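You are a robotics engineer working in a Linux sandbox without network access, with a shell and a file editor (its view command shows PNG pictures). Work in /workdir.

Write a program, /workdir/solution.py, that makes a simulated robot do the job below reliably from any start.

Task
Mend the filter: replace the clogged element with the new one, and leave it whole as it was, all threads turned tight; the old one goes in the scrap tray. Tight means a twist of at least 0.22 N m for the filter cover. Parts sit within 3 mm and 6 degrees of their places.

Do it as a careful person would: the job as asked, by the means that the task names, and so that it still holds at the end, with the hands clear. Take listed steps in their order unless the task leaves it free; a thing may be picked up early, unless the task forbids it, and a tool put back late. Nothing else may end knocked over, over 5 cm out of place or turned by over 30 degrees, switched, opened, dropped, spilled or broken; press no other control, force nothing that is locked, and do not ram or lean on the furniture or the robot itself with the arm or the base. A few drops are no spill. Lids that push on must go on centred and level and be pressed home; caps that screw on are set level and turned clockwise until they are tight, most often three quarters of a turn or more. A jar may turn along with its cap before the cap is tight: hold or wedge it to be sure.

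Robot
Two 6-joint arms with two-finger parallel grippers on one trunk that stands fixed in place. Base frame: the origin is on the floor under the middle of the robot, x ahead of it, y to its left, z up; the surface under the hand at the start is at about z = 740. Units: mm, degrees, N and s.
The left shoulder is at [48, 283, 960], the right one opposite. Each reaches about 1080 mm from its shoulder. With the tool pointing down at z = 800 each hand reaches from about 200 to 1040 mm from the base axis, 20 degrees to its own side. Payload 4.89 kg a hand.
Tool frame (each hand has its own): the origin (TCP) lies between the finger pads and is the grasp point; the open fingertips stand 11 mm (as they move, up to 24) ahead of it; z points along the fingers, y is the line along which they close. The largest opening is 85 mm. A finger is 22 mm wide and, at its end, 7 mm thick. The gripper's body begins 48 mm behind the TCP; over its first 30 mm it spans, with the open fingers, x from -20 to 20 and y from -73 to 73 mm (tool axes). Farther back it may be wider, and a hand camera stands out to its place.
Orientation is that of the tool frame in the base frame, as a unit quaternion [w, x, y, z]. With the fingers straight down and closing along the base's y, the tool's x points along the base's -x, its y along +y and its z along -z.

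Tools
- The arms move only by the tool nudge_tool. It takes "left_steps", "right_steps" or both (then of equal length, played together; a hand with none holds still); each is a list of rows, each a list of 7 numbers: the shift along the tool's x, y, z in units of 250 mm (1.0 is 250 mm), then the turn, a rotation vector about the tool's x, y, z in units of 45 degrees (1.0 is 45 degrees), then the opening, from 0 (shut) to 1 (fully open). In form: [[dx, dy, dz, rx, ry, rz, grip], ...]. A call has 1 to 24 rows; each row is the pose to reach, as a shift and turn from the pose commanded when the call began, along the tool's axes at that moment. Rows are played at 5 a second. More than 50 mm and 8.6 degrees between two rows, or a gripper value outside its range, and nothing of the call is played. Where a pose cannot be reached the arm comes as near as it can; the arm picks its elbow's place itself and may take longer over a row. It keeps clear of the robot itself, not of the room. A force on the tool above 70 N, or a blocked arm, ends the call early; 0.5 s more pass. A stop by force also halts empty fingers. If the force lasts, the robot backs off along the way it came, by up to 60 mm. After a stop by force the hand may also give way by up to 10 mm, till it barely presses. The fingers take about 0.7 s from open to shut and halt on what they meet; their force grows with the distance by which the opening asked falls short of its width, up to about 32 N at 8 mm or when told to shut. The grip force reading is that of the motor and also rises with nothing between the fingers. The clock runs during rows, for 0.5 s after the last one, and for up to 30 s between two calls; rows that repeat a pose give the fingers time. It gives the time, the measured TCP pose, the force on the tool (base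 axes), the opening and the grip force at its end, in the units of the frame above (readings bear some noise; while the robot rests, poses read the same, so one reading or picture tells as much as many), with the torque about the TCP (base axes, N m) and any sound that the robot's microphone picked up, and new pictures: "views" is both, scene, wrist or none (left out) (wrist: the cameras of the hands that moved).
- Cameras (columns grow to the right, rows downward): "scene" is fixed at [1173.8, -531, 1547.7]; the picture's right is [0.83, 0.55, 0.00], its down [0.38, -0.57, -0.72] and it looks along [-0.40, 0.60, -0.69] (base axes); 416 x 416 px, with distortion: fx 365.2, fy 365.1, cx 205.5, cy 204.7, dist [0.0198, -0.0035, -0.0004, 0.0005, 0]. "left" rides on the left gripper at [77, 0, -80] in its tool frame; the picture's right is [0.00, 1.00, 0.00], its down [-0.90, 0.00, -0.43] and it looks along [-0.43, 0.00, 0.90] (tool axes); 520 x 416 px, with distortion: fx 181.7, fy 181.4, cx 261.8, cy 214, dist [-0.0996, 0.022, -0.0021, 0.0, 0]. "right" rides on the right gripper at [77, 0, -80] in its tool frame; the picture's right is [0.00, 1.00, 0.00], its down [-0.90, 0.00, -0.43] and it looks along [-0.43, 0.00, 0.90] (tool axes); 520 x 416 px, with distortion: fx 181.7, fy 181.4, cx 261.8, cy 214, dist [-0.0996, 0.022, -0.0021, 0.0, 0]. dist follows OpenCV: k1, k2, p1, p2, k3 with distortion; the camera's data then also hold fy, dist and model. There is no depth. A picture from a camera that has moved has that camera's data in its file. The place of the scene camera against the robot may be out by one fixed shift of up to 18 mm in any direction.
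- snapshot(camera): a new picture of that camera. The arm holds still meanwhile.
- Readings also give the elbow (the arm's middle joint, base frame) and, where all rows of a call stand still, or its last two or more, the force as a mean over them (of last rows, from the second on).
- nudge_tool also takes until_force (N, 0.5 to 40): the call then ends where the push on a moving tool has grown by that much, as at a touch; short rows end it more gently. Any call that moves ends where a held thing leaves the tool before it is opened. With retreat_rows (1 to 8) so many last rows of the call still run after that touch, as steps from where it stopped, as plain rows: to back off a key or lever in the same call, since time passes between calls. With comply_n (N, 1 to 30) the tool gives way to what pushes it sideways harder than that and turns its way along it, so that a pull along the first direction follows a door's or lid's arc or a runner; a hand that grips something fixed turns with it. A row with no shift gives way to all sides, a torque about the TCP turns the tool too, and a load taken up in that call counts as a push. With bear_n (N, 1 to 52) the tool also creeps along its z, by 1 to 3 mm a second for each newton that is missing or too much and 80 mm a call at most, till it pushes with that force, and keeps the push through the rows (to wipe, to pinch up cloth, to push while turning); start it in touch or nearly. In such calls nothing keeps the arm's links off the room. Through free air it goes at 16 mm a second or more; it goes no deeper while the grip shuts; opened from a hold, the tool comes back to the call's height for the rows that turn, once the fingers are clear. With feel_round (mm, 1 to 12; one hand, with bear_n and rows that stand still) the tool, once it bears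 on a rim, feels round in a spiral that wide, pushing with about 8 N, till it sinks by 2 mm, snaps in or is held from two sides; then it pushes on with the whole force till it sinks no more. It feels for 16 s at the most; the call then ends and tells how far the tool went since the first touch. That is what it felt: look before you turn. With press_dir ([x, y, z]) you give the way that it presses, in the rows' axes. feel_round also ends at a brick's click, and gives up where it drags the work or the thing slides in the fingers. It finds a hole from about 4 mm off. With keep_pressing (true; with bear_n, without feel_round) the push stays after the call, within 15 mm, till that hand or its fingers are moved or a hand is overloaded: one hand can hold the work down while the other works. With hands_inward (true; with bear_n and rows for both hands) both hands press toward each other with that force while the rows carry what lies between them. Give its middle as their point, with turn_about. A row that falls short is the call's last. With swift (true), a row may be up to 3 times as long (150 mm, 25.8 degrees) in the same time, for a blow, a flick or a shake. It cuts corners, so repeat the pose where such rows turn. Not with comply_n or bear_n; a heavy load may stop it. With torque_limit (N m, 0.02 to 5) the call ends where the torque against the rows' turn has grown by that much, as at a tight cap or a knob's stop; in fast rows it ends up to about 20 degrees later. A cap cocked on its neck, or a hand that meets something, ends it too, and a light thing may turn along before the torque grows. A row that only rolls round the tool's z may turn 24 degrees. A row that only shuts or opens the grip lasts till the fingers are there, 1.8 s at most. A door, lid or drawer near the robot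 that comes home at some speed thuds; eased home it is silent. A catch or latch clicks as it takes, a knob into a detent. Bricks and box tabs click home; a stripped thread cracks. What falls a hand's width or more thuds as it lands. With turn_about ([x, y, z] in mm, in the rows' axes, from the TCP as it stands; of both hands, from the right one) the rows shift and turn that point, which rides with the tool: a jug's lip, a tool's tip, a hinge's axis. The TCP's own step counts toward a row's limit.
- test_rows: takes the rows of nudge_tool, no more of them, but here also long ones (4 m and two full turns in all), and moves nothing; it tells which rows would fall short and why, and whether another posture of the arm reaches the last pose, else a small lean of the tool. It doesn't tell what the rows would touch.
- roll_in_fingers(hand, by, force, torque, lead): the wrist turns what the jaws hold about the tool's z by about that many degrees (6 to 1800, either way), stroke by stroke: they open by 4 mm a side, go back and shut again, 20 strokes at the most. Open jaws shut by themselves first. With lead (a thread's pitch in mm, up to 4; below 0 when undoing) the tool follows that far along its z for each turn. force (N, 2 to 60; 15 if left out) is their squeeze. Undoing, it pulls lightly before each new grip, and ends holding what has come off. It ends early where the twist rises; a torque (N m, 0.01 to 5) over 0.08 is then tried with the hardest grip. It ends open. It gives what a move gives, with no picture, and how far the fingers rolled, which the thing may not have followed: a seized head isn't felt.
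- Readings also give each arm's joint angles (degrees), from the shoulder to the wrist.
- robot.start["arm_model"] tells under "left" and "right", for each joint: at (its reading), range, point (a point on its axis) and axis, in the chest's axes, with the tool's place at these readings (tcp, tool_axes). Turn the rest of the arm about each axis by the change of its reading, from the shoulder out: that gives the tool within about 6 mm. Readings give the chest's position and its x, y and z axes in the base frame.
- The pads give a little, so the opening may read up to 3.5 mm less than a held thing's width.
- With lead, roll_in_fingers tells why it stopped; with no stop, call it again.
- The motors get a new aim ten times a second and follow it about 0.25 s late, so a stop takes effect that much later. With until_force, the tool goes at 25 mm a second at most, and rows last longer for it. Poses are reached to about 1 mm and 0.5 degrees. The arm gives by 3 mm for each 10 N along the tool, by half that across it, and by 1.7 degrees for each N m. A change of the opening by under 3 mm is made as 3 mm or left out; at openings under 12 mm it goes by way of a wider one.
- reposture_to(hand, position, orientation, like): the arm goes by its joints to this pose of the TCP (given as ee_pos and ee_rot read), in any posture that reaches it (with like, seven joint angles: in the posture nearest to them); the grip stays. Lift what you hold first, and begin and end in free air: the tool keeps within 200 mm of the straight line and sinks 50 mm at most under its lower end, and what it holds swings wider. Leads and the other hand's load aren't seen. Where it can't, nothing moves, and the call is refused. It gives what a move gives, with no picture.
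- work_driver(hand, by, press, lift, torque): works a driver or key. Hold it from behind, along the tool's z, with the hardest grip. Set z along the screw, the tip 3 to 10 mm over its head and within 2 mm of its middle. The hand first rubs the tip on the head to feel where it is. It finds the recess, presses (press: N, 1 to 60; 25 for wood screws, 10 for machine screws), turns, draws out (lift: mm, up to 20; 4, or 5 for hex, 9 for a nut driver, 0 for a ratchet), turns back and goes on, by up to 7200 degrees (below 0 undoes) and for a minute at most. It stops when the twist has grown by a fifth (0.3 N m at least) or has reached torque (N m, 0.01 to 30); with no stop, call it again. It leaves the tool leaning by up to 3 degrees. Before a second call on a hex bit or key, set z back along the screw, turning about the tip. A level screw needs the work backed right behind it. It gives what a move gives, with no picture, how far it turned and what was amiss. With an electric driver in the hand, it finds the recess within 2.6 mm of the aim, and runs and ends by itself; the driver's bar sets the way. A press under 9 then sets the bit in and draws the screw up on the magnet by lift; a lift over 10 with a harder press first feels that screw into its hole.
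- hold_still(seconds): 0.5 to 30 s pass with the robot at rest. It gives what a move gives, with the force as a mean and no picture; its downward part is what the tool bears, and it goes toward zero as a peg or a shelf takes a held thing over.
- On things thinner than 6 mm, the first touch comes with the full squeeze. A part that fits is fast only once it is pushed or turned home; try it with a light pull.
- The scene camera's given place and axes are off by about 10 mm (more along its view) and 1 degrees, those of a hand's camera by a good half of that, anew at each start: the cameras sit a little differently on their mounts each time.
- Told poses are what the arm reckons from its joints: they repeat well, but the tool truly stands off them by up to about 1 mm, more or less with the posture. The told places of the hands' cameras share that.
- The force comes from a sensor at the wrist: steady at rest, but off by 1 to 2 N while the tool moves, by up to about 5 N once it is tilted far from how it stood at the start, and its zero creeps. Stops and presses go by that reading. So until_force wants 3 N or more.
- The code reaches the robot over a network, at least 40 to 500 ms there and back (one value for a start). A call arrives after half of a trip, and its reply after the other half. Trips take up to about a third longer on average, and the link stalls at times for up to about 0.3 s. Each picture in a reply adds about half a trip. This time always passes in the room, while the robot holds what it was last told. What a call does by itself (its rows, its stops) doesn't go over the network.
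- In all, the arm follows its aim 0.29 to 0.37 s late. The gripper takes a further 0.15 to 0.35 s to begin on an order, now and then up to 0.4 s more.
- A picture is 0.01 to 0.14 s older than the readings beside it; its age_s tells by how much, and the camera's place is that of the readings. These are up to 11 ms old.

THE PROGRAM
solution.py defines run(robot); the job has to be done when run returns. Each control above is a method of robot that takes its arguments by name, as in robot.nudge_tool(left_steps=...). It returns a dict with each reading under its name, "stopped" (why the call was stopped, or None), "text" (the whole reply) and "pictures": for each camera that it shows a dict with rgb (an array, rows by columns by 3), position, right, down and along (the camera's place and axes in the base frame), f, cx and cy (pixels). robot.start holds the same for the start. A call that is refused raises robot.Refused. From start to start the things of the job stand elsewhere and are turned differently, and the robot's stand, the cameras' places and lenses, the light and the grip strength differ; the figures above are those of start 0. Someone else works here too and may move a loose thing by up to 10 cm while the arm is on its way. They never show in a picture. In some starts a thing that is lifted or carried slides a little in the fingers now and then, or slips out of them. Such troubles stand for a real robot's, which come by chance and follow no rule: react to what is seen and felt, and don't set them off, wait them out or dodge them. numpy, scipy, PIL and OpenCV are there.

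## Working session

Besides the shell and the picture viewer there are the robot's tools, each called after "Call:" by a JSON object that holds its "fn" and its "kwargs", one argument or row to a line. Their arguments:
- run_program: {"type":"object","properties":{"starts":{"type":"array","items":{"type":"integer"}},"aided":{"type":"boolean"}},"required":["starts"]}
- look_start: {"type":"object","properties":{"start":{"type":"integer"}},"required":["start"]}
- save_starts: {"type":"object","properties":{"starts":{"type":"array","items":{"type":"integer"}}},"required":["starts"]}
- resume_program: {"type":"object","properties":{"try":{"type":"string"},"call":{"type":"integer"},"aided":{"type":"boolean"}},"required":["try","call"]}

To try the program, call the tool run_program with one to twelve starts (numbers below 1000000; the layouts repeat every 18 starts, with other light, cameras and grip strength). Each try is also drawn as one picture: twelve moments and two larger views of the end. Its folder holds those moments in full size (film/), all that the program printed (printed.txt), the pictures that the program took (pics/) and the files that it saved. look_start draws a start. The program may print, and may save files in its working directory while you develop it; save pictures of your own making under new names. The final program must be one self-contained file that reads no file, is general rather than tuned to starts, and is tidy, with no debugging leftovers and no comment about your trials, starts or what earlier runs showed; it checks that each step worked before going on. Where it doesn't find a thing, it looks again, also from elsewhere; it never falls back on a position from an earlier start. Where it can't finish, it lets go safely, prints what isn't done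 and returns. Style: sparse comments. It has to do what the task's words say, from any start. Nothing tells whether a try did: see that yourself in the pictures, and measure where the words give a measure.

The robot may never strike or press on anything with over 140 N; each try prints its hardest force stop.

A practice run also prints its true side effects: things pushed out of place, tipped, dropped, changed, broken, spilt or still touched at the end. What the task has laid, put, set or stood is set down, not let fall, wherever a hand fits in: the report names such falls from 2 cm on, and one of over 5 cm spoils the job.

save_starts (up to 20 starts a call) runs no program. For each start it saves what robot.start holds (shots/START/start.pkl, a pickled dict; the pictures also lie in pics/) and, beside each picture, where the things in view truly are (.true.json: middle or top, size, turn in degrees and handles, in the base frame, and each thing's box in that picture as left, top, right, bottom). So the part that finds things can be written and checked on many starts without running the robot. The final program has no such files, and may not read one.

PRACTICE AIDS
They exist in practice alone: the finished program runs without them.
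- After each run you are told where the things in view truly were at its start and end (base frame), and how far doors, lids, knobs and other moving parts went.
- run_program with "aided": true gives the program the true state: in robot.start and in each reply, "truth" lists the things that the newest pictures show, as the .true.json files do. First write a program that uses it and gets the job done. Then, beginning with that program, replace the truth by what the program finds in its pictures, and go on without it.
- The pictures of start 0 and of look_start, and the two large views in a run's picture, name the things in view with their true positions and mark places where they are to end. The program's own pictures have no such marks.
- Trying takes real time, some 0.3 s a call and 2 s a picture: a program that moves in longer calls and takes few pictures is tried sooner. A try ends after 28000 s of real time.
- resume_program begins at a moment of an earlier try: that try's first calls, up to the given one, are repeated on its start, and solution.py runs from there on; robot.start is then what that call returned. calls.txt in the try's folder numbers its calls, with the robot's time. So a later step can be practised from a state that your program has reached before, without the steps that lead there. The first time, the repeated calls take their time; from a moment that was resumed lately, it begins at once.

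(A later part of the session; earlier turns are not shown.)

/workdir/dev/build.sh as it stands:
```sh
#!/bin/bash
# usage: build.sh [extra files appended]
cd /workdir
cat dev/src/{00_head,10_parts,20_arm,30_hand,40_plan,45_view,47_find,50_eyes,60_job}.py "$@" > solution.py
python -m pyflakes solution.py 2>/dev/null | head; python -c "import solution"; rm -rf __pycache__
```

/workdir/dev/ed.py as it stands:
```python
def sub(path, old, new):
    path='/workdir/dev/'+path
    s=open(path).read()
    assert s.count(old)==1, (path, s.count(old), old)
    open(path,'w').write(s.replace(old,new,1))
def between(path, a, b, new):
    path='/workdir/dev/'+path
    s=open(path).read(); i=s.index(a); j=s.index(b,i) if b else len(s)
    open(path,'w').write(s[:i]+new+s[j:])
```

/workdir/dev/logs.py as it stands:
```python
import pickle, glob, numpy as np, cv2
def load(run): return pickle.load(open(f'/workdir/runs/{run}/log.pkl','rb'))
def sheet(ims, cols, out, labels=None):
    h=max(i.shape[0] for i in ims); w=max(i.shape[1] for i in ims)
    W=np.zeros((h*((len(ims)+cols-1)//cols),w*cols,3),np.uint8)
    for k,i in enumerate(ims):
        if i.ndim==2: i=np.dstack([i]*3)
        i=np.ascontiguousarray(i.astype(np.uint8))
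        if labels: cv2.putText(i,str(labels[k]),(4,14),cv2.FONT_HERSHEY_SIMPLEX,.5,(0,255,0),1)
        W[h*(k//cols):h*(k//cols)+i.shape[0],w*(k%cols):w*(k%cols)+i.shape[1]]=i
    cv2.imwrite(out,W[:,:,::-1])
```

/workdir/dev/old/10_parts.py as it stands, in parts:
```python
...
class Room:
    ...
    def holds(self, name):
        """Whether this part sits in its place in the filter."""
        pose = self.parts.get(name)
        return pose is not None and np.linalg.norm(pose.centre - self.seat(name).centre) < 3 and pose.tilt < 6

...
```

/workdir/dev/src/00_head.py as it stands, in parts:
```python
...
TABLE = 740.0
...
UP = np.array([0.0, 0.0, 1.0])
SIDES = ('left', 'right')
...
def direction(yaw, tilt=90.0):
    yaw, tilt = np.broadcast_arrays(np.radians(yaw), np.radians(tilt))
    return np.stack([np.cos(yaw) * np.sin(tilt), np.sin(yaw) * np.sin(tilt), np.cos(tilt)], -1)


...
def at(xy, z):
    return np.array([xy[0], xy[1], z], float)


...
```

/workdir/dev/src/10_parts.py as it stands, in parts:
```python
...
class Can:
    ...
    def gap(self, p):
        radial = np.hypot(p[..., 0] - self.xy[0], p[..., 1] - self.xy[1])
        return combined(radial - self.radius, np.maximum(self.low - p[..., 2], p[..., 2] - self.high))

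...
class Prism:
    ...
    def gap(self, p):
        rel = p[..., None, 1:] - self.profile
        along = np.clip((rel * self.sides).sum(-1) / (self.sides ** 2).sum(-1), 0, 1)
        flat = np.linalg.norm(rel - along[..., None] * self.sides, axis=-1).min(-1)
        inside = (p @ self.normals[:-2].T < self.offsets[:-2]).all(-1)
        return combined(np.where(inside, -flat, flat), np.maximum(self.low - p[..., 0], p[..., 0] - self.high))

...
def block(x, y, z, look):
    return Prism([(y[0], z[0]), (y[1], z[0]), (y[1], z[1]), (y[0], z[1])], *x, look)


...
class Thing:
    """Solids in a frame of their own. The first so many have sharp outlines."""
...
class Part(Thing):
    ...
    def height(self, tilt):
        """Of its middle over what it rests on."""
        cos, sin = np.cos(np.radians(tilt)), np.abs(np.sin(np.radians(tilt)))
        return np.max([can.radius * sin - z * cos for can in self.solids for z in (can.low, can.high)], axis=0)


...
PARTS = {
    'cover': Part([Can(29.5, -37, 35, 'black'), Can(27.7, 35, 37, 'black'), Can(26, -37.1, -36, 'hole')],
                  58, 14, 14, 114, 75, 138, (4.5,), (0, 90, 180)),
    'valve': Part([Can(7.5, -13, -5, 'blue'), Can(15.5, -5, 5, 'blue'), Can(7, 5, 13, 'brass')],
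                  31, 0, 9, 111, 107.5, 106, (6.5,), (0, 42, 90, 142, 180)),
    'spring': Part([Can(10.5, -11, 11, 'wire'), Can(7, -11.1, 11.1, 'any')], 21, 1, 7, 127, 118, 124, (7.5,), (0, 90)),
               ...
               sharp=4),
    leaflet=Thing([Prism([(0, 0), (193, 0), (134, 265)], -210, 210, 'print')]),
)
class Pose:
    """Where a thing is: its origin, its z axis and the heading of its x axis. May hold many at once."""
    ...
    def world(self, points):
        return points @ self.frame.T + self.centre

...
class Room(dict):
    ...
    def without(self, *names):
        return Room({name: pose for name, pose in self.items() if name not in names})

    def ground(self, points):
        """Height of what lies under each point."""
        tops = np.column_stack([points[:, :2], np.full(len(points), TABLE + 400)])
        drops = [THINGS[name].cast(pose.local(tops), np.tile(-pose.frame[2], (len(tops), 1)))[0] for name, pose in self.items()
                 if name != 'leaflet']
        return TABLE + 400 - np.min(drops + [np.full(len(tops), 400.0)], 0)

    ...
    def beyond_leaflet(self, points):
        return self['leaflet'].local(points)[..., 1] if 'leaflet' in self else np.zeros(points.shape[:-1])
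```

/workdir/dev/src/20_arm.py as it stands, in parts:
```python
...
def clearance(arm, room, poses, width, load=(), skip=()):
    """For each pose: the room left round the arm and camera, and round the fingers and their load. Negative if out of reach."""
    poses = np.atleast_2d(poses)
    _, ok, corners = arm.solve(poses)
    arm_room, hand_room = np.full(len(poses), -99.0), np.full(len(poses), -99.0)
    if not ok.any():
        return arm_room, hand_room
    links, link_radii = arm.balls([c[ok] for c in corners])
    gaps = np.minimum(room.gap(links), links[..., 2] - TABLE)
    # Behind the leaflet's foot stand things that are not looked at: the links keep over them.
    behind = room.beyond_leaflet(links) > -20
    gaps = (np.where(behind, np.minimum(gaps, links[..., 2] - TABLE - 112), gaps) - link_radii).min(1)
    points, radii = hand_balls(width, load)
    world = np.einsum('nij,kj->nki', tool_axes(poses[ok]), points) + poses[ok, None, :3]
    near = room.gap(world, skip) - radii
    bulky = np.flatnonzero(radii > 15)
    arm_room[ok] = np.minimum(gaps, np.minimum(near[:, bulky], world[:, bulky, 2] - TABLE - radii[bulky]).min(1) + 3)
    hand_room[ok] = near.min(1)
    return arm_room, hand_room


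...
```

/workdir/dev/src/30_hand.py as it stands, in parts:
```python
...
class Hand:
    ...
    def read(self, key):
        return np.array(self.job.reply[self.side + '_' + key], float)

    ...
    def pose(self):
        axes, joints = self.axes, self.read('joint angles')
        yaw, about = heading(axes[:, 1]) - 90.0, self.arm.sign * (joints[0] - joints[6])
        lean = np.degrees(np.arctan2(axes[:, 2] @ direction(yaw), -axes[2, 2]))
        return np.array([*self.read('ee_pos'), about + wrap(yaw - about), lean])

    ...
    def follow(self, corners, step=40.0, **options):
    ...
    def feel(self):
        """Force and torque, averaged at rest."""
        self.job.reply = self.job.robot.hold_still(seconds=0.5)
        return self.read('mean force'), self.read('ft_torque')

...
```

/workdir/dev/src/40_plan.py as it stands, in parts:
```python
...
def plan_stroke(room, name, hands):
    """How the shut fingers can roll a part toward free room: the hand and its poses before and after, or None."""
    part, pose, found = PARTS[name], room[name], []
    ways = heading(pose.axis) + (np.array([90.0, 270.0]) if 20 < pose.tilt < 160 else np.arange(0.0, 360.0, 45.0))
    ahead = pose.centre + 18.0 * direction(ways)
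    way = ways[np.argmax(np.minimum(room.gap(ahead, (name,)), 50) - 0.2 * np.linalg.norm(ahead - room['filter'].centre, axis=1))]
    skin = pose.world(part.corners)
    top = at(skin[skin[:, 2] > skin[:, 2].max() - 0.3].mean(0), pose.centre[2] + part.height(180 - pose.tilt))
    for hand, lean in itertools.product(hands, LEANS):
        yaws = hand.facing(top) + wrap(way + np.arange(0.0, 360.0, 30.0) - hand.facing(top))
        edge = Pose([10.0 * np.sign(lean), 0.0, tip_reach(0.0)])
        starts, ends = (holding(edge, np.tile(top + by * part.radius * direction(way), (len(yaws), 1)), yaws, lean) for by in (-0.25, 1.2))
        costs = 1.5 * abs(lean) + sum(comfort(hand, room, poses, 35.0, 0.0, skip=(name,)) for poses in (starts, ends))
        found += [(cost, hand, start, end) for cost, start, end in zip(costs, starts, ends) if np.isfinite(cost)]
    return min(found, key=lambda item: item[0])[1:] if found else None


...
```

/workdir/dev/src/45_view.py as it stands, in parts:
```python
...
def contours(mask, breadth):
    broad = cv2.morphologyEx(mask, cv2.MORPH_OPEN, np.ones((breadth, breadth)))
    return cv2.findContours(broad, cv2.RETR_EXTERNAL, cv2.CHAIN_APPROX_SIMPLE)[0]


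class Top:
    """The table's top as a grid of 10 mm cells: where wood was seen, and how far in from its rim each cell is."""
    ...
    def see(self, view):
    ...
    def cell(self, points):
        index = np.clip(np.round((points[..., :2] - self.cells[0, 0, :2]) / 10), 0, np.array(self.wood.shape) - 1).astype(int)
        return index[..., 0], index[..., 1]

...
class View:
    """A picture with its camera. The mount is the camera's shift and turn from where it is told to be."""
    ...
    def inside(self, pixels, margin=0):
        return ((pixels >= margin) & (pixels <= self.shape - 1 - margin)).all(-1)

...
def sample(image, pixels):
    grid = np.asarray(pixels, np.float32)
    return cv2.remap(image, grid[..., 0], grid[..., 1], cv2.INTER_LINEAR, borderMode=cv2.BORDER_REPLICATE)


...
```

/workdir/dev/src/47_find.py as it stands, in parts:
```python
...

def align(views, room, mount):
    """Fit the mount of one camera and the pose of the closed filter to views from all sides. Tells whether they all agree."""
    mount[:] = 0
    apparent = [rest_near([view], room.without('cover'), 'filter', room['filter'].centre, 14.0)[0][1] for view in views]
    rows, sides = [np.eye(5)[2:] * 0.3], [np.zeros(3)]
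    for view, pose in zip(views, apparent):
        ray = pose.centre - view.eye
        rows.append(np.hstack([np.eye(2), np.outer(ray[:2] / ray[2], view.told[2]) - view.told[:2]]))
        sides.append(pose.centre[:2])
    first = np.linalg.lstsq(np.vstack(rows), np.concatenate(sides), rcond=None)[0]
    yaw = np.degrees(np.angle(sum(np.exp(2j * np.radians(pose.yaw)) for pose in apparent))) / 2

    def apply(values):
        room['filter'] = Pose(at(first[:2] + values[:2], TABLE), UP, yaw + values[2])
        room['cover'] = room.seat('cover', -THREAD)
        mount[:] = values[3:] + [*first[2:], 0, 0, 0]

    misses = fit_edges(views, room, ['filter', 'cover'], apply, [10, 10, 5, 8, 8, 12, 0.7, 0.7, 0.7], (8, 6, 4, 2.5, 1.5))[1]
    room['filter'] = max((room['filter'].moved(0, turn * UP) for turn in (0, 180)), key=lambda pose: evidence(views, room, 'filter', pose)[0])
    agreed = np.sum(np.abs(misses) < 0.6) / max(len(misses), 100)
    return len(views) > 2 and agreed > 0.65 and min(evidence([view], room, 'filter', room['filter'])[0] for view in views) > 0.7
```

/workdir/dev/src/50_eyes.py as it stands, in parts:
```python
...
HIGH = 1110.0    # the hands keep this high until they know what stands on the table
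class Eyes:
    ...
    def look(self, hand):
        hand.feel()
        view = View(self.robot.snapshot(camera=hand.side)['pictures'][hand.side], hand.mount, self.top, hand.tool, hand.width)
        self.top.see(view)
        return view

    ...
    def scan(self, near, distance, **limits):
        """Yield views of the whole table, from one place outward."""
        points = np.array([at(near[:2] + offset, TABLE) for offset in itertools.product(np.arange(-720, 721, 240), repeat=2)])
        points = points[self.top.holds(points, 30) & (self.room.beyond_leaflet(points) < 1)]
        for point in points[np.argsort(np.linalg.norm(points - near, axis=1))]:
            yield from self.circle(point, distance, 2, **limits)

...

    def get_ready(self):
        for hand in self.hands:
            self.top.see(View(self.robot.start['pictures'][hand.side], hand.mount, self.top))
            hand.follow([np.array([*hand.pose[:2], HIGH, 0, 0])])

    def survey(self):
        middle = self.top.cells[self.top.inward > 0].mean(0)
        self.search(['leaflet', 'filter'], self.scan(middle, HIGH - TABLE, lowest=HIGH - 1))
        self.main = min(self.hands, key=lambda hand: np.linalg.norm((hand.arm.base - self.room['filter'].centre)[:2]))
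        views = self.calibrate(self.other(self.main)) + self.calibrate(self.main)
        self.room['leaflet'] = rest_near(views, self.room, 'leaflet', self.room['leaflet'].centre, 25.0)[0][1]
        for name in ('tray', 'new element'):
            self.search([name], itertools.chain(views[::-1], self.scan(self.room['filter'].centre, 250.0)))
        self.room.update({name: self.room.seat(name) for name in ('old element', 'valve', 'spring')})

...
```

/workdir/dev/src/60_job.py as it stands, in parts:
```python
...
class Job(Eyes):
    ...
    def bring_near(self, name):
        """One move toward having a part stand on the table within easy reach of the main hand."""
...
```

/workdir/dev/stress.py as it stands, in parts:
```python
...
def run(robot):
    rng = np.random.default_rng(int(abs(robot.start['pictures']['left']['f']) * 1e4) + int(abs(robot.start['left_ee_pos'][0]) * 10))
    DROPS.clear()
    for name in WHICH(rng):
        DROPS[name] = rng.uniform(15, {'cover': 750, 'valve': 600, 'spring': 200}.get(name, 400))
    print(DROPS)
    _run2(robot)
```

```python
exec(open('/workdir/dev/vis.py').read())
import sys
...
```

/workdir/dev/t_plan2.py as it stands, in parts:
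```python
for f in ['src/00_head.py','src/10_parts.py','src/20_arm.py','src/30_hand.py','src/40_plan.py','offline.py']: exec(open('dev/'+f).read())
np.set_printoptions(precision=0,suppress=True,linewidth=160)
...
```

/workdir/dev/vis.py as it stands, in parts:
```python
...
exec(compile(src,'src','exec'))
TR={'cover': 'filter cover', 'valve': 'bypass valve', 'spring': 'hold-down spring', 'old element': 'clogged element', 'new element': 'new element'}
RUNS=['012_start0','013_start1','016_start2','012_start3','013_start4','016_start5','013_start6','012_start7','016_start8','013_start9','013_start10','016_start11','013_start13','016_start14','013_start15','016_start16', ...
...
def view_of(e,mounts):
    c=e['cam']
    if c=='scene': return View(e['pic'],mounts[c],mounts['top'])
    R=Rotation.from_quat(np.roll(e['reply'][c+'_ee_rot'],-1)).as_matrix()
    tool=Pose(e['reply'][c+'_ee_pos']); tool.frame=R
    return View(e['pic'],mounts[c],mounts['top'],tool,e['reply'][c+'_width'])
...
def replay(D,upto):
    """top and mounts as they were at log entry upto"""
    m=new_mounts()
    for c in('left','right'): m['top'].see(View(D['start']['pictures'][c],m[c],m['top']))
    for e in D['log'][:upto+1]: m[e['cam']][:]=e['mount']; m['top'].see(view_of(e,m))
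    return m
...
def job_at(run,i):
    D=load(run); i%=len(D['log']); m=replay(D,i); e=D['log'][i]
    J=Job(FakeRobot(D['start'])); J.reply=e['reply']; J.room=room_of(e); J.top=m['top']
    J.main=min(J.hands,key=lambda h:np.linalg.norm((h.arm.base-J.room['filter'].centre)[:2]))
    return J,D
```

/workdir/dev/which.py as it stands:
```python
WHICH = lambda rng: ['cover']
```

View /tmp/a.png

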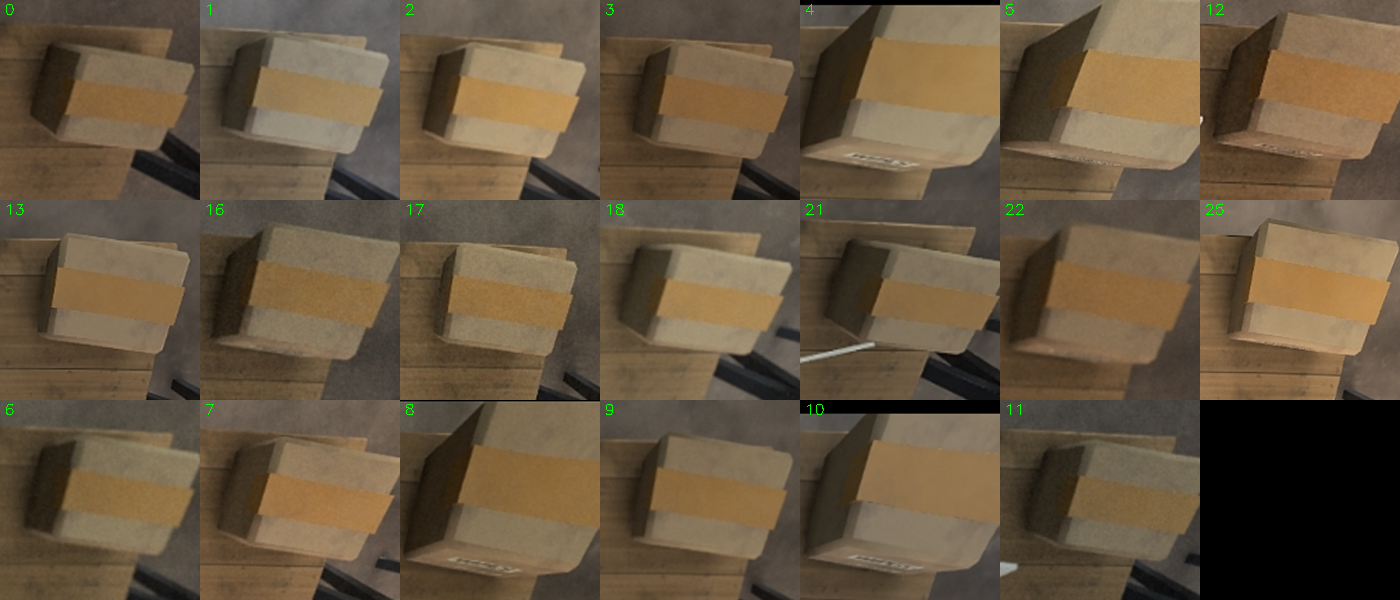

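```bash
cd /workdir/dev && python - <<'EOF'
from ed import *
sub('src/10_parts.py', "    leaflet=Thing(", "    carton=Thing([block((-88, 88), (-68, 68), (0, 112), 'any')]),\n    leaflet=Thing(")
sub('src/47_find.py', "def align(views", '''def find_carton(views):
    """The pose of the carton of wipes, by the strip of tape along its lid, or None."""
    for view in views:
        cells = view.top.cells + 110 * UP
        pixels = view.pixels(cells)
        tape = (np.abs(sample(view.tones, pixels) - [0.065, -0.17, 0.0]) < [0.07, 0.09, 0.45]).all(-1)
        for piece in contours((tape & view.inside(pixels) & view.top.holds(cells)).astype(np.uint8), 3):
            places = cells[piece[:, 0, 1], piece[:, 0, 0], :2]
            centre, sides, yaw = cv2.minAreaRect(places.astype(np.float32))
            if 115 < max(sides) < 180 and 28 < min(sides) < 65:
                return Pose(at(centre, TABLE), UP, yaw + 90 * (sides[1] > sides[0]))
    return None


def align(views''')
EOF
cat > /tmp/a.py <<'EOF'
exec(open('/workdir/dev/vis.py').read())
import glob,pickle
starts=[(r,load(r)) for r in ['023_start%d'%i for i in range(6)]+['022_start%d'%i for i in (12,13,16,17,18,21,22,25)]+['024_start%d'%i for i in (6,7,8,9,10,11)]+['026_start14','026_start15']]
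for run,D in starts:
    T={t['name']:t for t in D['start']['truth']}; c=np.array(T['filter cover']['centre'])+[-340,470,-108]
    m=replay(D,8)
    vs=[View(D['start']['pictures'][s],m[s],m['top']) for s in SIDES]+[view_of(e,m) for e in D['log'][:9]]
    out=[]
    for v in vs:
        p=find_carton([v]); out.append('-' if p is None else '%s%.0f'%((p.centre-c)[:2].round().astype(int),(p.yaw%180)-84))
    print(run,' '.join(out))
EOF
python /tmp/a.py; ls ../shots | wc -l
```

```text
023_start0 [-10   0]6 - - - - - - - - - -
023_start1 [ -6 -25]-1 - - - - - - - - - -
023_start2 - - - - - - - - - - -
023_start3 - - - - - - - - - - -
023_start4 [  0 -10]6 - - - - - - - - - -
023_start5 - - - - - - - - - - -
022_start12 - - - - - - - - - - -
022_start13 [0 0]6 - - - - - - - - - -
022_start16 - - - - - - - - - - -
022_start17 [  5 -20]6 - - - - - - - - - -
022_start18 [ -4 -20]-0 - - - - - - - - - -
022_start21 - - - - - - - - - - -
022_start22 [  6 -20]-0 - - - - - - - - - -
022_start25 [  0 -10]6 - - - - - - - - - -
024_start6 - - - - - - - - - - -
024_start7 [  1 -20]-3 - - - - - - - - - -
024_start8 - - - - - - - - - - -
024_start9 [ 3 -5]-0 - - - - - - - - - -
024_start10 - - - - - - - - - - -
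024_start11 - - - - - - - - - - -
026_start14 - - - - - - - - - - -
026_start15 [0 5]6 - - - - - - - - - -
18
```

```bash
cd /workdir && cat > /tmp/b.py <<'EOF'
exec(open('/workdir/dev/vis.py').read())
ims=[];lab=[]
for run in ['023_start2','023_start3','023_start5','022_start12','022_start16','024_start6','024_start8','024_start10']:
    D=load(run); T={t['name']:t for t in D['start']['truth']}; c=np.array(T['filter cover']['centre'])+[-340,470,2]
    m=replay(D,8); v=View(D['start']['pictures']['left'],m['left'],m['top'])
    cells=v.top.cells+110*UP; px=v.pixels(cells); t=sample(v.tones,px)
    tape=(np.abs(t-[0.065,-0.17,0])<[0.07,0.09,0.45]).all(-1)&v.inside(px)
    im=np.dstack([tape*255,v.top.holds(cells)*100,np.clip(-t[...,1]*800,0,255)]).astype(np.uint8)
    i,j=v.top.cell(c); ims.append(cv2.resize(im[i-15:i+15,j-15:j+15],None,fx=6,fy=6,interpolation=cv2.INTER_NEAREST)); lab.append(run[9:])
    print(run,t[i,j],t[i-4,j],t[i+4,j])
sheet(ims,8,'/tmp/a.png',lab)
EOF
python /tmp/b.py
```

```text
023_start2 [ 0.04 -0.18 -0.01] [-0.08  0.1   0.11] [-0.08  0.1   0.19]
023_start3 [ 0.08 -0.16  0.  ] [-0.06  0.11  0.07] [-0.06  0.09  0.2 ]
023_start5 [ 0.07 -0.17 -0.05] [-0.08  0.1   0.05] [-0.08  0.1   0.1 ]
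022_start12 [ 0.07 -0.16  0.01] [-0.06  0.11  0.06] [-0.06  0.1   0.22]
022_start16 [ 0.06 -0.18 -0.05] [-0.07  0.09  0.08] [-0.07  0.11  0.19]
024_start6 [ 0.06 -0.16  0.02] [-0.07  0.1   0.09] [-0.07  0.1   0.25]
024_start8 [ 0.07 -0.2  -0.05] [-0.07  0.11  0.02] [-0.07  0.1   0.11]
024_start10 [ 0.05 -0.12  0.  ] [-0.06  0.1   0.05] [-0.06  0.1   0.08]
```

View /tmp/a.png

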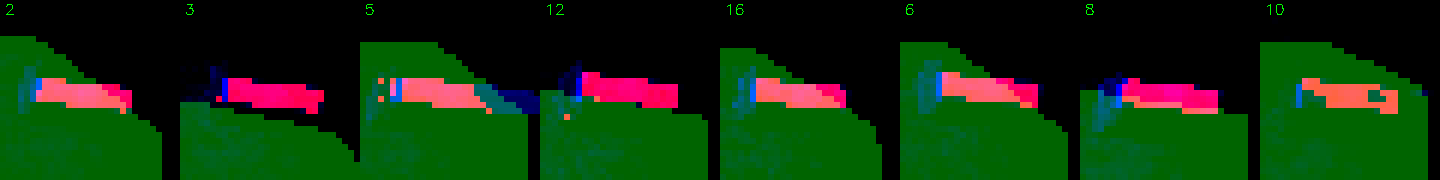

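```bash
cd /workdir/dev && python - <<'EOF'
from ed import *
between('src/47_find.py', "def find_carton(", "def align(views", '''def find_carton(views):
    """The pose of the carton of wipes, by the strip of tape along its lid, or None."""
    top, found = views[0].top, [(0.55, None)]
    by_table = cv2.dilate(top.inward, np.ones((31, 31))) > 0
    offsets = top.cells[:21, :21] - top.cells[10, 10]
    for view in views:
        pixels = view.pixels(top.cells + 110 * UP)
        tape, card = (np.float32((np.abs(sample(view.tones, pixels) - tone) < [0.08, 0.11, 0.5]).all(-1) & view.inside(pixels))
                      for tone in ((0.06, -0.18, 0.0), (-0.08, 0.13, 0.1)))
        for yaw in np.arange(0.0, 180.0, 4.0):
            along, across = (np.abs(offsets @ direction(yaw + turn)) for turn in (0, 90))
            strip, flanks = (along < 80) & (across < 23), (along < 80) & (np.abs(across - 42) < 15)
            scores = cv2.filter2D(tape, -1, strip / strip.sum()) * cv2.filter2D(card, -1, flanks / flanks.sum()) * by_table
            found.append((scores.max(), Pose(top.cells.reshape(-1, 3)[scores.argmax()], UP, yaw)))
    return max(found, key=lambda item: item[0])[1]


''')
EOF
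sed -i 's/    m=replay(D,8)/    m=replay(D,8); starts_=1/' /tmp/a.py; time python /tmp/a.py
cat > /tmp/b.py <<'EOF'
exec(open('/workdir/dev/vis.py').read())
import glob,pickle
for f in sorted(glob.glob('/workdir/shots/*/start.pkl')):
    S=pickle.load(open(f,'rb')); top=Top(); vs=[View(S['pictures'][s],np.zeros(6),top) for s in SIDES]
    for v in vs: top.see(v)
    p=find_carton(vs); print(f.split('/')[-2], None if p is None else (p.centre[:2],float(p.yaw)),end='; ')
EOF
python /tmp/b.py
```

```text
023_start0 [-10   0]0 - - - - - - - - - -
023_start1 [  0 -10]0 - - - - - - - - - -
023_start2 [  0 -10]0 - - - - - - - - - -
023_start3 [0 0]0 - - - - - - - - - -
023_start4 - - - - - - - - - - -
023_start5 [  0 -20]0 - - - - - - - - - -
022_start12 [0 0]0 - - - - - - - - - -
022_start13 [0 0]0 - - - - - - - - - -
022_start16 [  0 -20]0 - - - - - - - - - -
022_start17 [ 10 -10]0 - - - - - - - - - -
022_start18 [  0 -20]0 - - - - - - - - - -
022_start21 [-10   0]0 - - - - - - - - - -
022_start22 [ 10 -20]0 - - - - - - - - - -
022_start25 [  0 -10]0 - - - - - - - - - -
024_start6 [0 0]0 - - - - - - - - - -
024_start7 [  0 -10]0 - - - - - - - - - -
024_start8 [10  0]0 - - - - - - - - - -
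024_start9 [0 0]0 - - - - - - - - - -
024_start10 [ 10 -10]0 - - - - - - - - - -
024_start11 [0 0]0 - - - - - - - - - -
026_start14 [-10 -10]0 - - - - - - - - - -
026_start15 [0 0]0 - - - - - - - - - -
0 (array([520., 530.]), 84.0); 1 (array([430., 470.]), 84.0); 10 (array([490., 520.]), 84.0); 11 (array([480., 530.]), 84.0); 12 (array([430., 480.]), 84.0); 13 (array([530., 530.]), 84.0); 14 (array([520., 520.]), 84.0); 15 (array([430., 430.]), 84.0); 16 (array([480., 460.]), 84.0); 17 (array([540., 570.]), 84.0); 2 (array([480., 520.]), 84.0); 3 (array([530., 530.]), 84.0); 4 None; 5 (array([480., 510.]), 84.0); 6 (array([430., 530.]), 84.0); 7 (array([480., 370.]), 84.0); 8 (array([440., 530.]), 84.0); 9 (array([480., 430.]), 84.0); 
real	0m45.619s
user	0m44.574s
sys	0m1.009s
```

```bash
cd /workdir/dev && python - <<'EOF'
from ed import *
sub('src/10_parts.py', "block((-88, 88), (-68, 68), (0, 112), 'any')", "block((-98, 98), (-72, 72), (0, 112), 'any')")
sub('src/20_arm.py', """    # Behind the leaflet's foot stand things that are not looked at: the links keep over them.
    behind = room.beyond_leaflet(links) > -20
""", """    # Until the carton has been seen, it may stand anywhere behind the leaflet's foot.
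    behind = (room.beyond_leaflet(links) > -20) & ('carton' not in room)
""")
sub('src/50_eyes.py', "        points = points[self.top.holds(points, 30) & (self.room.beyond_leaflet(points) < 1)]\n", "        points = points[self.top.holds(points, 30)]\n")
between('src/50_eyes.py', "    def get_ready(self):", "    def survey(self):", '''    def get_ready(self):
        views = [View(self.robot.start['pictures'][hand.side], hand.mount, self.top) for hand in self.hands]
        for hand, view in zip(self.hands, views):
            self.top.see(view)
            hand.follow([np.array([*hand.pose[:2], HIGH, 0, 0])])
        carton = find_carton(views) or find_carton([self.look(hand) for hand in self.hands if not hand.follow([hand.home])])
        if carton:
            self.room['carton'] = carton

''')
between('src/40_plan.py', "    ahead = pose.centre + 18.0", "    skin = pose.world", '''    ahead = pose.centre + 18.0 * direction(ways)
    reach = np.min([np.linalg.norm(ahead - hand.arm.base, axis=1) for hand in hands], 0)
    way = ways[np.argmax(np.minimum(room.gap(ahead, (name,)), 90) - np.maximum(reach - 880, 0)
                         - 0.05 * np.linalg.norm(ahead - room['filter'].centre, axis=1))]
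''')
EOF
cat > t_cover.py <<'EOF'
exec(open('/workdir/dev/vis.py').read())
import sys,time
run,name=sys.argv[1:3]
J,D=job_at(run,-1); R=J.room; f=R['filter'].centre
R['carton']=Pose(f+[-340,470,0],UP,84.)
for n in ('valve','spring','cover','new element','old element'): R.pop(n,None)
J.take=lambda n,m:None; J.set_down=lambda m:None; J.inspect=lambda *a:None
res=[]
J.roll_out=lambda n: res.append('s' if plan_stroke(R,n,J.hands) else 'X')
print(run,name,f,R['leaflet'].centre.round())
for dx in range(-200,321,65):
    line='%5d '%(f[0]+dx)
    for dy in range(-450,451,150):
        for h in (5,50,95,140):
            p=Pose(f+[dx,dy,PARTS[name].height(90.)],direction(float(h)))
            if R.gap(p.world(PARTS[name].corners),(name,)).min()<1 or R.without(name).ground(p.centre[None])[0]>TABLE+1: line+=' '; continue
            R[name]=p; J.shifts[name]=0; res.clear(); J.bring_near(name); line+=res[0] if res else '.'
        line+='|'
    print(line,flush=True)
EOF
(timeout 560 python t_cover.py 026_start13 'new element' > /tmp/g1 &  timeout 560 python t_cover.py 026_start12 'new element' > /tmp/g2; wait); cat /tmp/g1 /tmp/g2
```

```text
026_start13 new element [869.89  59.86 740.  ] [697.  60. 740.]
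  669 ....|....|    |    |    |....|....|
  734 ....|....|  . |  . |  . |....|....|
  799 ....|    |s   |    |....|....|....|
  864 ....|    |.   |    |....|....|....|
  929 ....|    |   .|    |....|....|....|
026_start12 new element [770.31   9.45 740.  ] [598.  52. 740.]
  570 ....|....|    |    |    |.   |....|
  635 ....|....|....| ...|    |....|....|
  700 ....|    |.   |    |....|....|....|
  765 ....|    |.   |    |....|....|....|
  830 ....|    |  ..|    |....|....|....|
  895 ....|....|....|....|....|....|....|
  960 ....|....|..s.|..s.|....|....|....|
 1025 ..s.|..s.|..ss|X.Xs|.ss.|.ss.|..s.|
 1090 ..s.|..ss|sXss|XXXX|XXXX|XsX.|.ss.|
```

```bash
cd /workdir && echo "WHICH = lambda rng: ['new element', 'old element']" > dev/which.py && sed -i "s/{'cover': 750, 'valve': 600, 'spring': 200}.get(name, 400)/{'cover': 750, 'valve': 600, 'spring': 200, 'new element': 260}.get(name, 400)/" dev/stress.py && dev/build.sh dev/trace.py dev/stress.py dev/which.py
```

```text
(no output)
```

Call:
{"fn": "run_program", "kwargs": {
  "starts": [0,3,4,7,10,13,14,17],
  "aided": true
}}

```text
start 0: the program ran to its end; ended at 942 s after 510 calls; force stops 0; side effects: none; picture: runs/027_start0/film.png
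truly, at the start (base frame, mm): new element middle [900.0, 211.0, 780.0], turned 64.0 degrees; filter cover middle [870.0, 60.0, 848.0], turned 90.0 degrees; scrap tray top [860.0, -190.0, 744.0], turned 92.0 degrees; leaflet middle [639.0, 26.0, 873.0], turned 87.0 degrees; wipes carton middle [530.0, 530.0, 795.0], turned 84.0 degrees
truly, at the end (base frame, mm): filter cover middle [870.0, 60.0, 848.0], turned 9.0 degrees; clogged element middle [860.0, -188.0, 763.0], turned 1.0 degrees; scrap tray top [860.0, -191.0, 744.0], turned 92.0 degrees; wipes carton middle [530.0, 530.0, 795.0], turned 84.0 degrees
{'new element': 118.1455209423899, 'old element': 166.5033458085937}
pics 66 cpu 31 [' Dropped  [860.8 -68.8 889.2   7.4   9.9]', ' Dropped  [870.3 119.9 922.1 -10.7   0.3]']

start 3: the program ran to its end; ended at 1026 s after 444 calls; force stops 0; side effects: none; picture: runs/027_start3/film.png
truly, at the start (base frame, mm): new element middle [1000.0, 140.0, 780.0], turned -19.0 degrees; filter cover middle [870.0, 60.0, 848.0], turned 90.0 degrees; scrap tray top [860.0, -190.0, 744.0], turned 92.0 degrees; leaflet middle [622.0, 156.0, 873.0], turned 104.0 degrees; wipes carton middle [530.0, 530.0, 795.0], turned 84.0 degrees; scrap tray middle [860.0, -190.0, 756.0], turned 92.0 degrees
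truly, at the end (base frame, mm): filter cover middle [870.0, 60.0, 848.0], turned 94.0 degrees; clogged element middle [856.0, -191.0, 784.0], turned 73.0 degrees; scrap tray top [860.0, -190.0, 744.0], turned 92.0 degrees; wipes carton middle [530.0, 530.0, 795.0], turned 84.0 degrees
{'new element': 93.21731434283261, 'old element': 330.08353024935917}
pics 55 cpu 27 [' Dropped  [981.1 240.6 872.2 -23.2  20.4]']

start 4: the program ran to its end; ended at 1069 s after 477 calls; force stops 0; side effects: none; picture: runs/027_start4/film.png
truly, at the start (base frame, mm): new element middle [933.0, 159.0, 780.0], turned 162.0 degrees; filter cover middle [770.0, 60.0, 848.0], turned 90.0 degrees; scrap tray top [760.0, -190.0, 744.0], turned 92.0 degrees; leaflet middle [532.0, 41.0, 873.0], turned 85.0 degrees; scrap tray middle [760.0, -190.0, 756.0], turned 92.0 degrees; wipes carton middle [430.0, 530.0, 795.0], turned 84.0 degrees
truly, at the end (base frame, mm): filter cover middle [770.0, 60.0, 848.0], turned 90.0 degrees; clogged element middle [759.0, -189.0, 784.0], turned 87.0 degrees; scrap tray top [760.0, -190.0, 744.0], turned 92.0 degrees
{'new element': 93.21731434283261, 'old element': 330.08353024935917}
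pics 62 cpu 31 [' Dropped  [769.4  60.4 939.6  -2.5  -0.2]', ' Dropped  [887.1  90.3 864.8 -13.2  10.2]']

start 7: the program ran to its end; ended at 1237 s after 599 calls; force stops 0; side effects: none; picture: runs/027_start7/film.png
truly, at the start (base frame, mm): new element middle [896.0, 22.0, 780.0], turned -92.0 degrees; filter cover middle [820.0, -90.0, 848.0], turned 90.0 degrees; scrap tray top [810.0, -340.0, 744.0], turned 92.0 degrees; leaflet middle [551.0, -158.0, 873.0], turned 81.0 degrees; wipes carton middle [480.0, 380.0, 795.0], turned 84.0 degrees; scrap tray middle [810.0, -340.0, 756.0], turned 92.0 degrees
truly, at the end (base frame, mm): new element middle [820.0, -90.0, 806.0], turned -100.0 degrees; bypass valve middle [819.0, -90.0, 851.0], turned 90.0 degrees; hold-down spring middle [819.0, -90.0, 867.0], turned 90.0 degrees; filter cover middle [820.0, -90.0, 848.0], turned -3.0 degrees; clogged element middle [811.0, -341.0, 784.0], turned 151.0 degrees; scrap tray top [810.0, -341.0, 744.0], turned 92.0 degrees; wipes carton middle [480.0, 380.0, 795.0], turned 84.0 degrees; leaflet middle [551.0, -158.0, 873.0], turned 81.0 degrees
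{'new element': 93.98555338632552, 'old element': 104.54958178197462}
pics 75 cpu 45 [' Dropped  [ 829.4 -157.8  909.3   -3.4    0.1]', ' Dropped  [ 863.1 -235.1  870.     3.7   -0. ]', ' Dropped  [906.2 -57.6 865.3  15.1   9.9]', ' Changed  [791.1  88.8 847.5  26.2  -0.4]']

start 10: the program ran to its end; ended at 832 s after 428 calls; force stops 0; side effects: none; picture: runs/027_start10/film.png
truly, at the start (base frame, mm): new element middle [998.0, 264.0, 780.0], turned 110.0 degrees; filter cover middle [820.0, 60.0, 848.0], turned 90.0 degrees; scrap tray top [810.0, -190.0, 744.0], turned 92.0 degrees; leaflet middle [582.0, 72.0, 873.0], turned 101.0 degrees; scrap tray middle [810.0, -190.0, 756.0], turned 92.0 degrees; wipes carton middle [480.0, 530.0, 795.0], turned 84.0 degrees
truly, at the end (base frame, mm): filter cover middle [820.0, 60.0, 848.0], turned 101.0 degrees; clogged element middle [806.0, -190.0, 784.0], turned 96.0 degrees; scrap tray top [810.0, -190.0, 744.0], turned 92.0 degrees; wipes carton middle [480.0, 530.0, 795.0], turned 84.0 degrees
{'new element': 225.19723770202165, 'old element': 390.4778153767339}
pics 52 cpu 26 [' Dropped  [775.2 282.1 866.7 -67.4   5.1]']

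start 13: the program ran to its end; ended at 1280 s after 689 calls; force stops 0; side effects: none; picture: runs/027_start13/film.png
truly, at the start (base frame, mm): new element middle [904.0, 234.0, 780.0], turned -88.0 degrees; filter cover middle [870.0, 60.0, 848.0], turned 90.0 degrees; scrap tray top [860.0, -190.0, 744.0], turned 92.0 degrees; wipes carton middle [530.0, 530.0, 795.0], turned 84.0 degrees; leaflet middle [602.0, 60.0, 873.0], turned 89.0 degrees
truly, at the end (base frame, mm): filter cover middle [870.0, 60.0, 848.0], turned 11.0 degrees; clogged element middle [860.0, -190.0, 763.0], turned -178.0 degrees; scrap tray top [860.0, -190.0, 744.0], turned 92.0 degrees; wipes carton middle [530.0, 530.0, 795.0], turned 84.0 degrees
{'new element': 242.34326453131064, 'old element': 242.61646842709712}
pics 85 cpu 44 [' Dropped  [866.5  60.4 908.7   7.   10.2]', ' Dropped  [855.  -80.8 897.8  11.1  10.1]', ' Dropped  [857.3 -90.8 831.6  92.4 -11.6]', ' Bumped the valve does not go in [868.   59.8 877.  -45.8   ']

start 14: the program ran to its end; ended at 1417 s after 663 calls; force stops 0; side effects: none; picture: runs/027_start14/film.png
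truly, at the start (base frame, mm): new element middle [934.0, 174.0, 780.0], turned 160.0 degrees; filter cover middle [870.0, 60.0, 848.0], turned 90.0 degrees; scrap tray top [860.0, -190.0, 744.0], turned 92.0 degrees; wipes carton middle [530.0, 530.0, 795.0], turned 84.0 degrees; leaflet middle [612.0, 113.0, 873.0], turned 74.0 degrees; scrap tray middle [860.0, -190.0, 756.0], turned 92.0 degrees
truly, at the end (base frame, mm): filter cover middle [870.0, 60.0, 848.0], turned -9.0 degrees; clogged element middle [859.0, -190.0, 784.0], turned 94.0 degrees; scrap tray top [860.0, -190.0, 744.0], turned 92.0 degrees; wipes carton middle [530.0, 530.0, 795.0], turned 84.0 degrees
{'new element': 53.15416414639866, 'old element': 316.99317463018235}
pics 98 cpu 50 [' Dropped  [905.  136.3 882.1  -9.8   0.1]', ' Changed  [918.6 205.4 817.4  91.3  10.1]', ' Bumped a finger met something on the way down to the new el', ' Dropped  [890.1 133.1 907.3   6.5   0.5]']

start 17: the program ran to its end; ended at 993 s after 520 calls; force stops 0; side effects: none; picture: runs/027_start17/film.png
truly, at the start (base frame, mm): new element middle [812.0, 352.0, 780.0], turned -100.0 degrees; filter cover middle [870.0, 110.0, 848.0], turned 90.0 degrees; scrap tray top [860.0, -140.0, 744.0], turned 92.0 degrees; wipes carton middle [530.0, 580.0, 795.0], turned 84.0 degrees; leaflet middle [641.0, 170.0, 873.0], turned 89.0 degrees; scrap tray middle [860.0, -140.0, 756.0], turned 92.0 degrees
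truly, at the end (base frame, mm): filter cover middle [870.0, 110.0, 848.0], turned 96.0 degrees; clogged element middle [860.0, -143.0, 763.0], turned -99.0 degrees; scrap tray top [860.0, -140.0, 744.0], turned 92.0 degrees; wipes carton middle [530.0, 580.0, 795.0], turned 84.0 degrees
{'new element': 20.010270145748816, 'old element': 273.06840284389176}
pics 73 cpu 33 [' Dropped  [ 853.  -122.1  875.7   11.1   20.4]', ' Dropped  [813.2 322.3 854.2 -10.1   0.2]']
```

```bash
cd /workdir && grep -B32 -A26 'does not go in' runs/027_start13/trace.txt | grep -v 'look #' | cut -c1-150 | head -56; echo; grep -B9 'finger met' runs/027_start14/trace.txt | grep -v 'look #'| cut -c1-170 | head -9
```

```text
  673       confirm new element: new element: [903.3 234.8 780.1] t0 off [-0.7  0.8  0.1] true t0 q 0.82 0.80
  684       note_grip new element: held [-0.4 -0.2 40.7] pitch 0.2 w 39.3 true [-1.1 -0.3 40.8] t1
  696   insert  left pick [903.  234.3 820.8  -3.5   0. ] place [870.   59.9 846.8 -15.3   0. ] tilt 0.0 cost 2
  697       check_grip : held [-0.4 -0.2 40.7] pitch 0.2 w 39.3 true [-0.5  0.  40.6] t1
  710       sink : True at [869.8  60.2 899.6 -15.2  -0.2] f [ 1.1  1.2 -0.8]
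  726       sink : True at [870.1  60.4 856.1 -15.2  -0.2] f [ 0.7  1.4 -0.3]
  732 check 
  740     confirm new element: new element: [869.6  60.2 806.2] t0 off [-0.4  0.2  0.2] true t0 q 0.66 0.16
  740 install valve
  740   take valve left pick [750.   -0.7 773.1 -51.8   0. ] place [869.8  60.1 871.1 -45.3   0. ] tilt 0.0 cost 14
  749       confirm valve: valve: [750.1  -0.7 753. ] t0 off [ 0.1 -0.7 -0. ] true t0 q 0.97 0.39 rider 0.51
  758       note_grip valve: held [ 0.  -0.2 19.9] pitch -0.3 w 31.3 true [ 0.6  0.2 19.9] t0
  769   insert  left pick [750.   -0.7 773.1 -51.8   0. ] place [869.8  60.1 871.1 -45.3   0. ] tilt 0.0 cost 14
  770       check_grip : held [ 0.  -0.2 19.9] pitch -0.3 w 31.3 true [ 0.2 -0.7 23.7] t0
  786       sink : False at [869.7  60.3 875.2 -45.5   0.2] f [1.  1.8 1.1]
  795       sink : False at [869.5  60.8 875.4 -45.1   0.1] f [1.1 1.6 1.7]
  807       sink : False at [871.   59.4 875.1 -45.    0.1] f [1.1 1.6 1.9]
  820       sink : False at [870.9  60.9 875.  -45.    0.1] f [0.4 0.8 2.2]
  828       sink : False at [869.5  59.8 875.3 -45.    0.1] f [0.7 2.1 1.5]
  837       sink : False at [868.4  61.8 876.  -45.5   0.5] f [2.2 0.6 1.6]
  849       sink : False at [870.7  59.2 875.2 -45.5   0.4] f [0.5 2.9 1.5]
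  856       sink : False at [870.4  61.9 875.3 -45.5   0.3] f [0.4 0.8 0.8]
  865       sink : False at [869.1  58.5 875.7 -45.    0.3] f [0.9 4.  2.1]
  875       sink : False at [871.4  60.6 875.5 -45.    0.2] f [-1.3  1.4  1.8]
  886       sink : False at [868.2  59.9 876.  -45.2   0.7] f [1.6 2.3 1.1]
  887     !! Bumped the valve does not go in [868.   59.8 877.  -45.8   0.1]
  887 recover the valve does not go in
  887   put_aside 
  888     set_down  left pick [750.   -0.7 773.1 -51.8   0. ] place [900.1 210.2 772.9 -35.1   0.3] tilt 0 cost 14
  906 examine valve
  918   spot valve: [900.  210.4 753. ] t0 off [1.  0.4 0. ] true t0 0.50 0.84
  918   spot valve: [898.6 210.1 753. ] t0 off [-0.4  0.1  0. ] true t0 0.51 0.84
  939   valve: [899.  209.8 753.9] t0 off [-0.  -0.2  0.9] true t0 | spring: [899.  209.8 769.9] t0 off [-1.  -0.2  0.9] true t0
  939 check 
  958     confirm new element: new element: [869.1  60.  806.1] t0 off [ 0.1 -0.   0.1] true t0 q 0.57 0.13
  958 check 
  985     confirm tray: tray: [ 859.5 -190.3  740. ] t0 off [ -0.5  -0.3 -16. ] true t0 q 0.99 0.74
  985     confirm old element: old element: [ 859.7 -191.6  763.5] t90 h92 off [-0.3 -1.6  0.5] true t90 q 0.63 0.96
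  985 install valve
  985   take valve left pick [899.  209.8 774.  -20.2   0. ] place [869.6  60.  871.1 -15.3   0. ] tilt 0.0 cost 24
 1016       confirm valve: valve: [899.4 209.6 753.9] t0 off [ 0.4 -0.4  0.9] true t0 q 0.97 0.38 rider 0.48
 1026       note_grip valve: held [ 0.2 -0.3 19.9] pitch -0.0 w 31.9 true [ 0.3 -0.8 20.8] t0

  649   new element: [992.  210.  759.5] t90 h136 off [ 1.  -0.  -0.5] true t90
  649 install new element
  649   bring_near new element
  649     take new element left pick [968.2 233.3 766.2 135.6 -55. ] place [751.7  23.6 813.4 100.3  35. ] tilt 0.0 cost 410
  655         confirm new element: new element: [991.1 209.5 759.5] t90 h135 off [ 0.1 -0.5 -0.5] true t90 q 0.84 1.00
  660       !! Bumped a finger met something on the way down to the new element [967.7 232.8 775.5 134.9 -54.8]
  660 recover a finger met something on the way down to the new element
```

```bash
cd /workdir && awk '$2>=649 && $2<=664' runs/027_start14/calls.txt; grep -A22 'finger met' runs/027_start14/trace.txt | grep 'new element:\|take' | cut -c1-150 | head -5
cat > dev/e8.py <<'EOF'


def run(robot):
    np.set_printoptions(precision=1, suppress=True, linewidth=200)
    job = Job(robot); hand = job.hands[0]; hand.opening = hand.width
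    p = hand.pose; print(p, hand.width, hand.read('joint angles'))
    for z in np.arange(790, 764, -2.):
        hand.follow([np.array([*p[:2], z, *p[3:]])], 4.)
        f = hand.feel()
        print(hand.pose, f[0], (f[1] * 100).round())
        if abs(f[0][2]) > 20: break
    robot.snapshot(camera='left')
EOF
dev/build.sh dev/e8.py
```

```text
292 652.1 s nudge_tool
293 653.7 s nudge_tool
294 654.9 s hold_still
295 655.0 s snapshot
296 656.4 s nudge_tool
297 659.6 s nudge_tool
298 660.8 s hold_still
299 662.5 s nudge_tool
300 663.7 s hold_still
301 663.9 s snapshot
  664   spot new element: [991.5 208.6 759.5] t90 h-43 off [ 0.5 -1.4 -0.5] true t90 0.89 0.98
  680     spot new element: [991.4 209.1 759.5] t90 h136 off [ 0.4 -0.9 -0.5] true t90 0.82 1.01
  680     spot new element: [990.3 210.  759.5] t90 h-45 off [-0.7 -0.  -0.5] true t90 0.85 1.00
  703     new element: [991.8 209.7 759.5] t90 h135 off [ 0.8 -0.3 -0.5] true t90
  737     take new element left pick [977.4 224.1 769.6 -45.1  30. ] place [931.4 220.3 800.4  85.1 -60. ] tilt 0.0 cost 451
```

```bash
cd /workdir && cat dev/build.sh && dev/build.sh && wc -l solution.py && ls runs | tail -5
```

```text
#!/bin/bash
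# usage: build.sh [extra files appended]
cd /workdir
cat dev/src/{00_head,10_parts,20_arm,30_hand,40_plan,45_view,47_find,50_eyes,60_job}.py "$@" > solution.py
python -m pyflakes solution.py 2>/dev/null | head; python -c "import solution"; rm -rf __pycache__
1803 solution.py
027_start14
027_start17
027_start3
027_start4
027_start7
```

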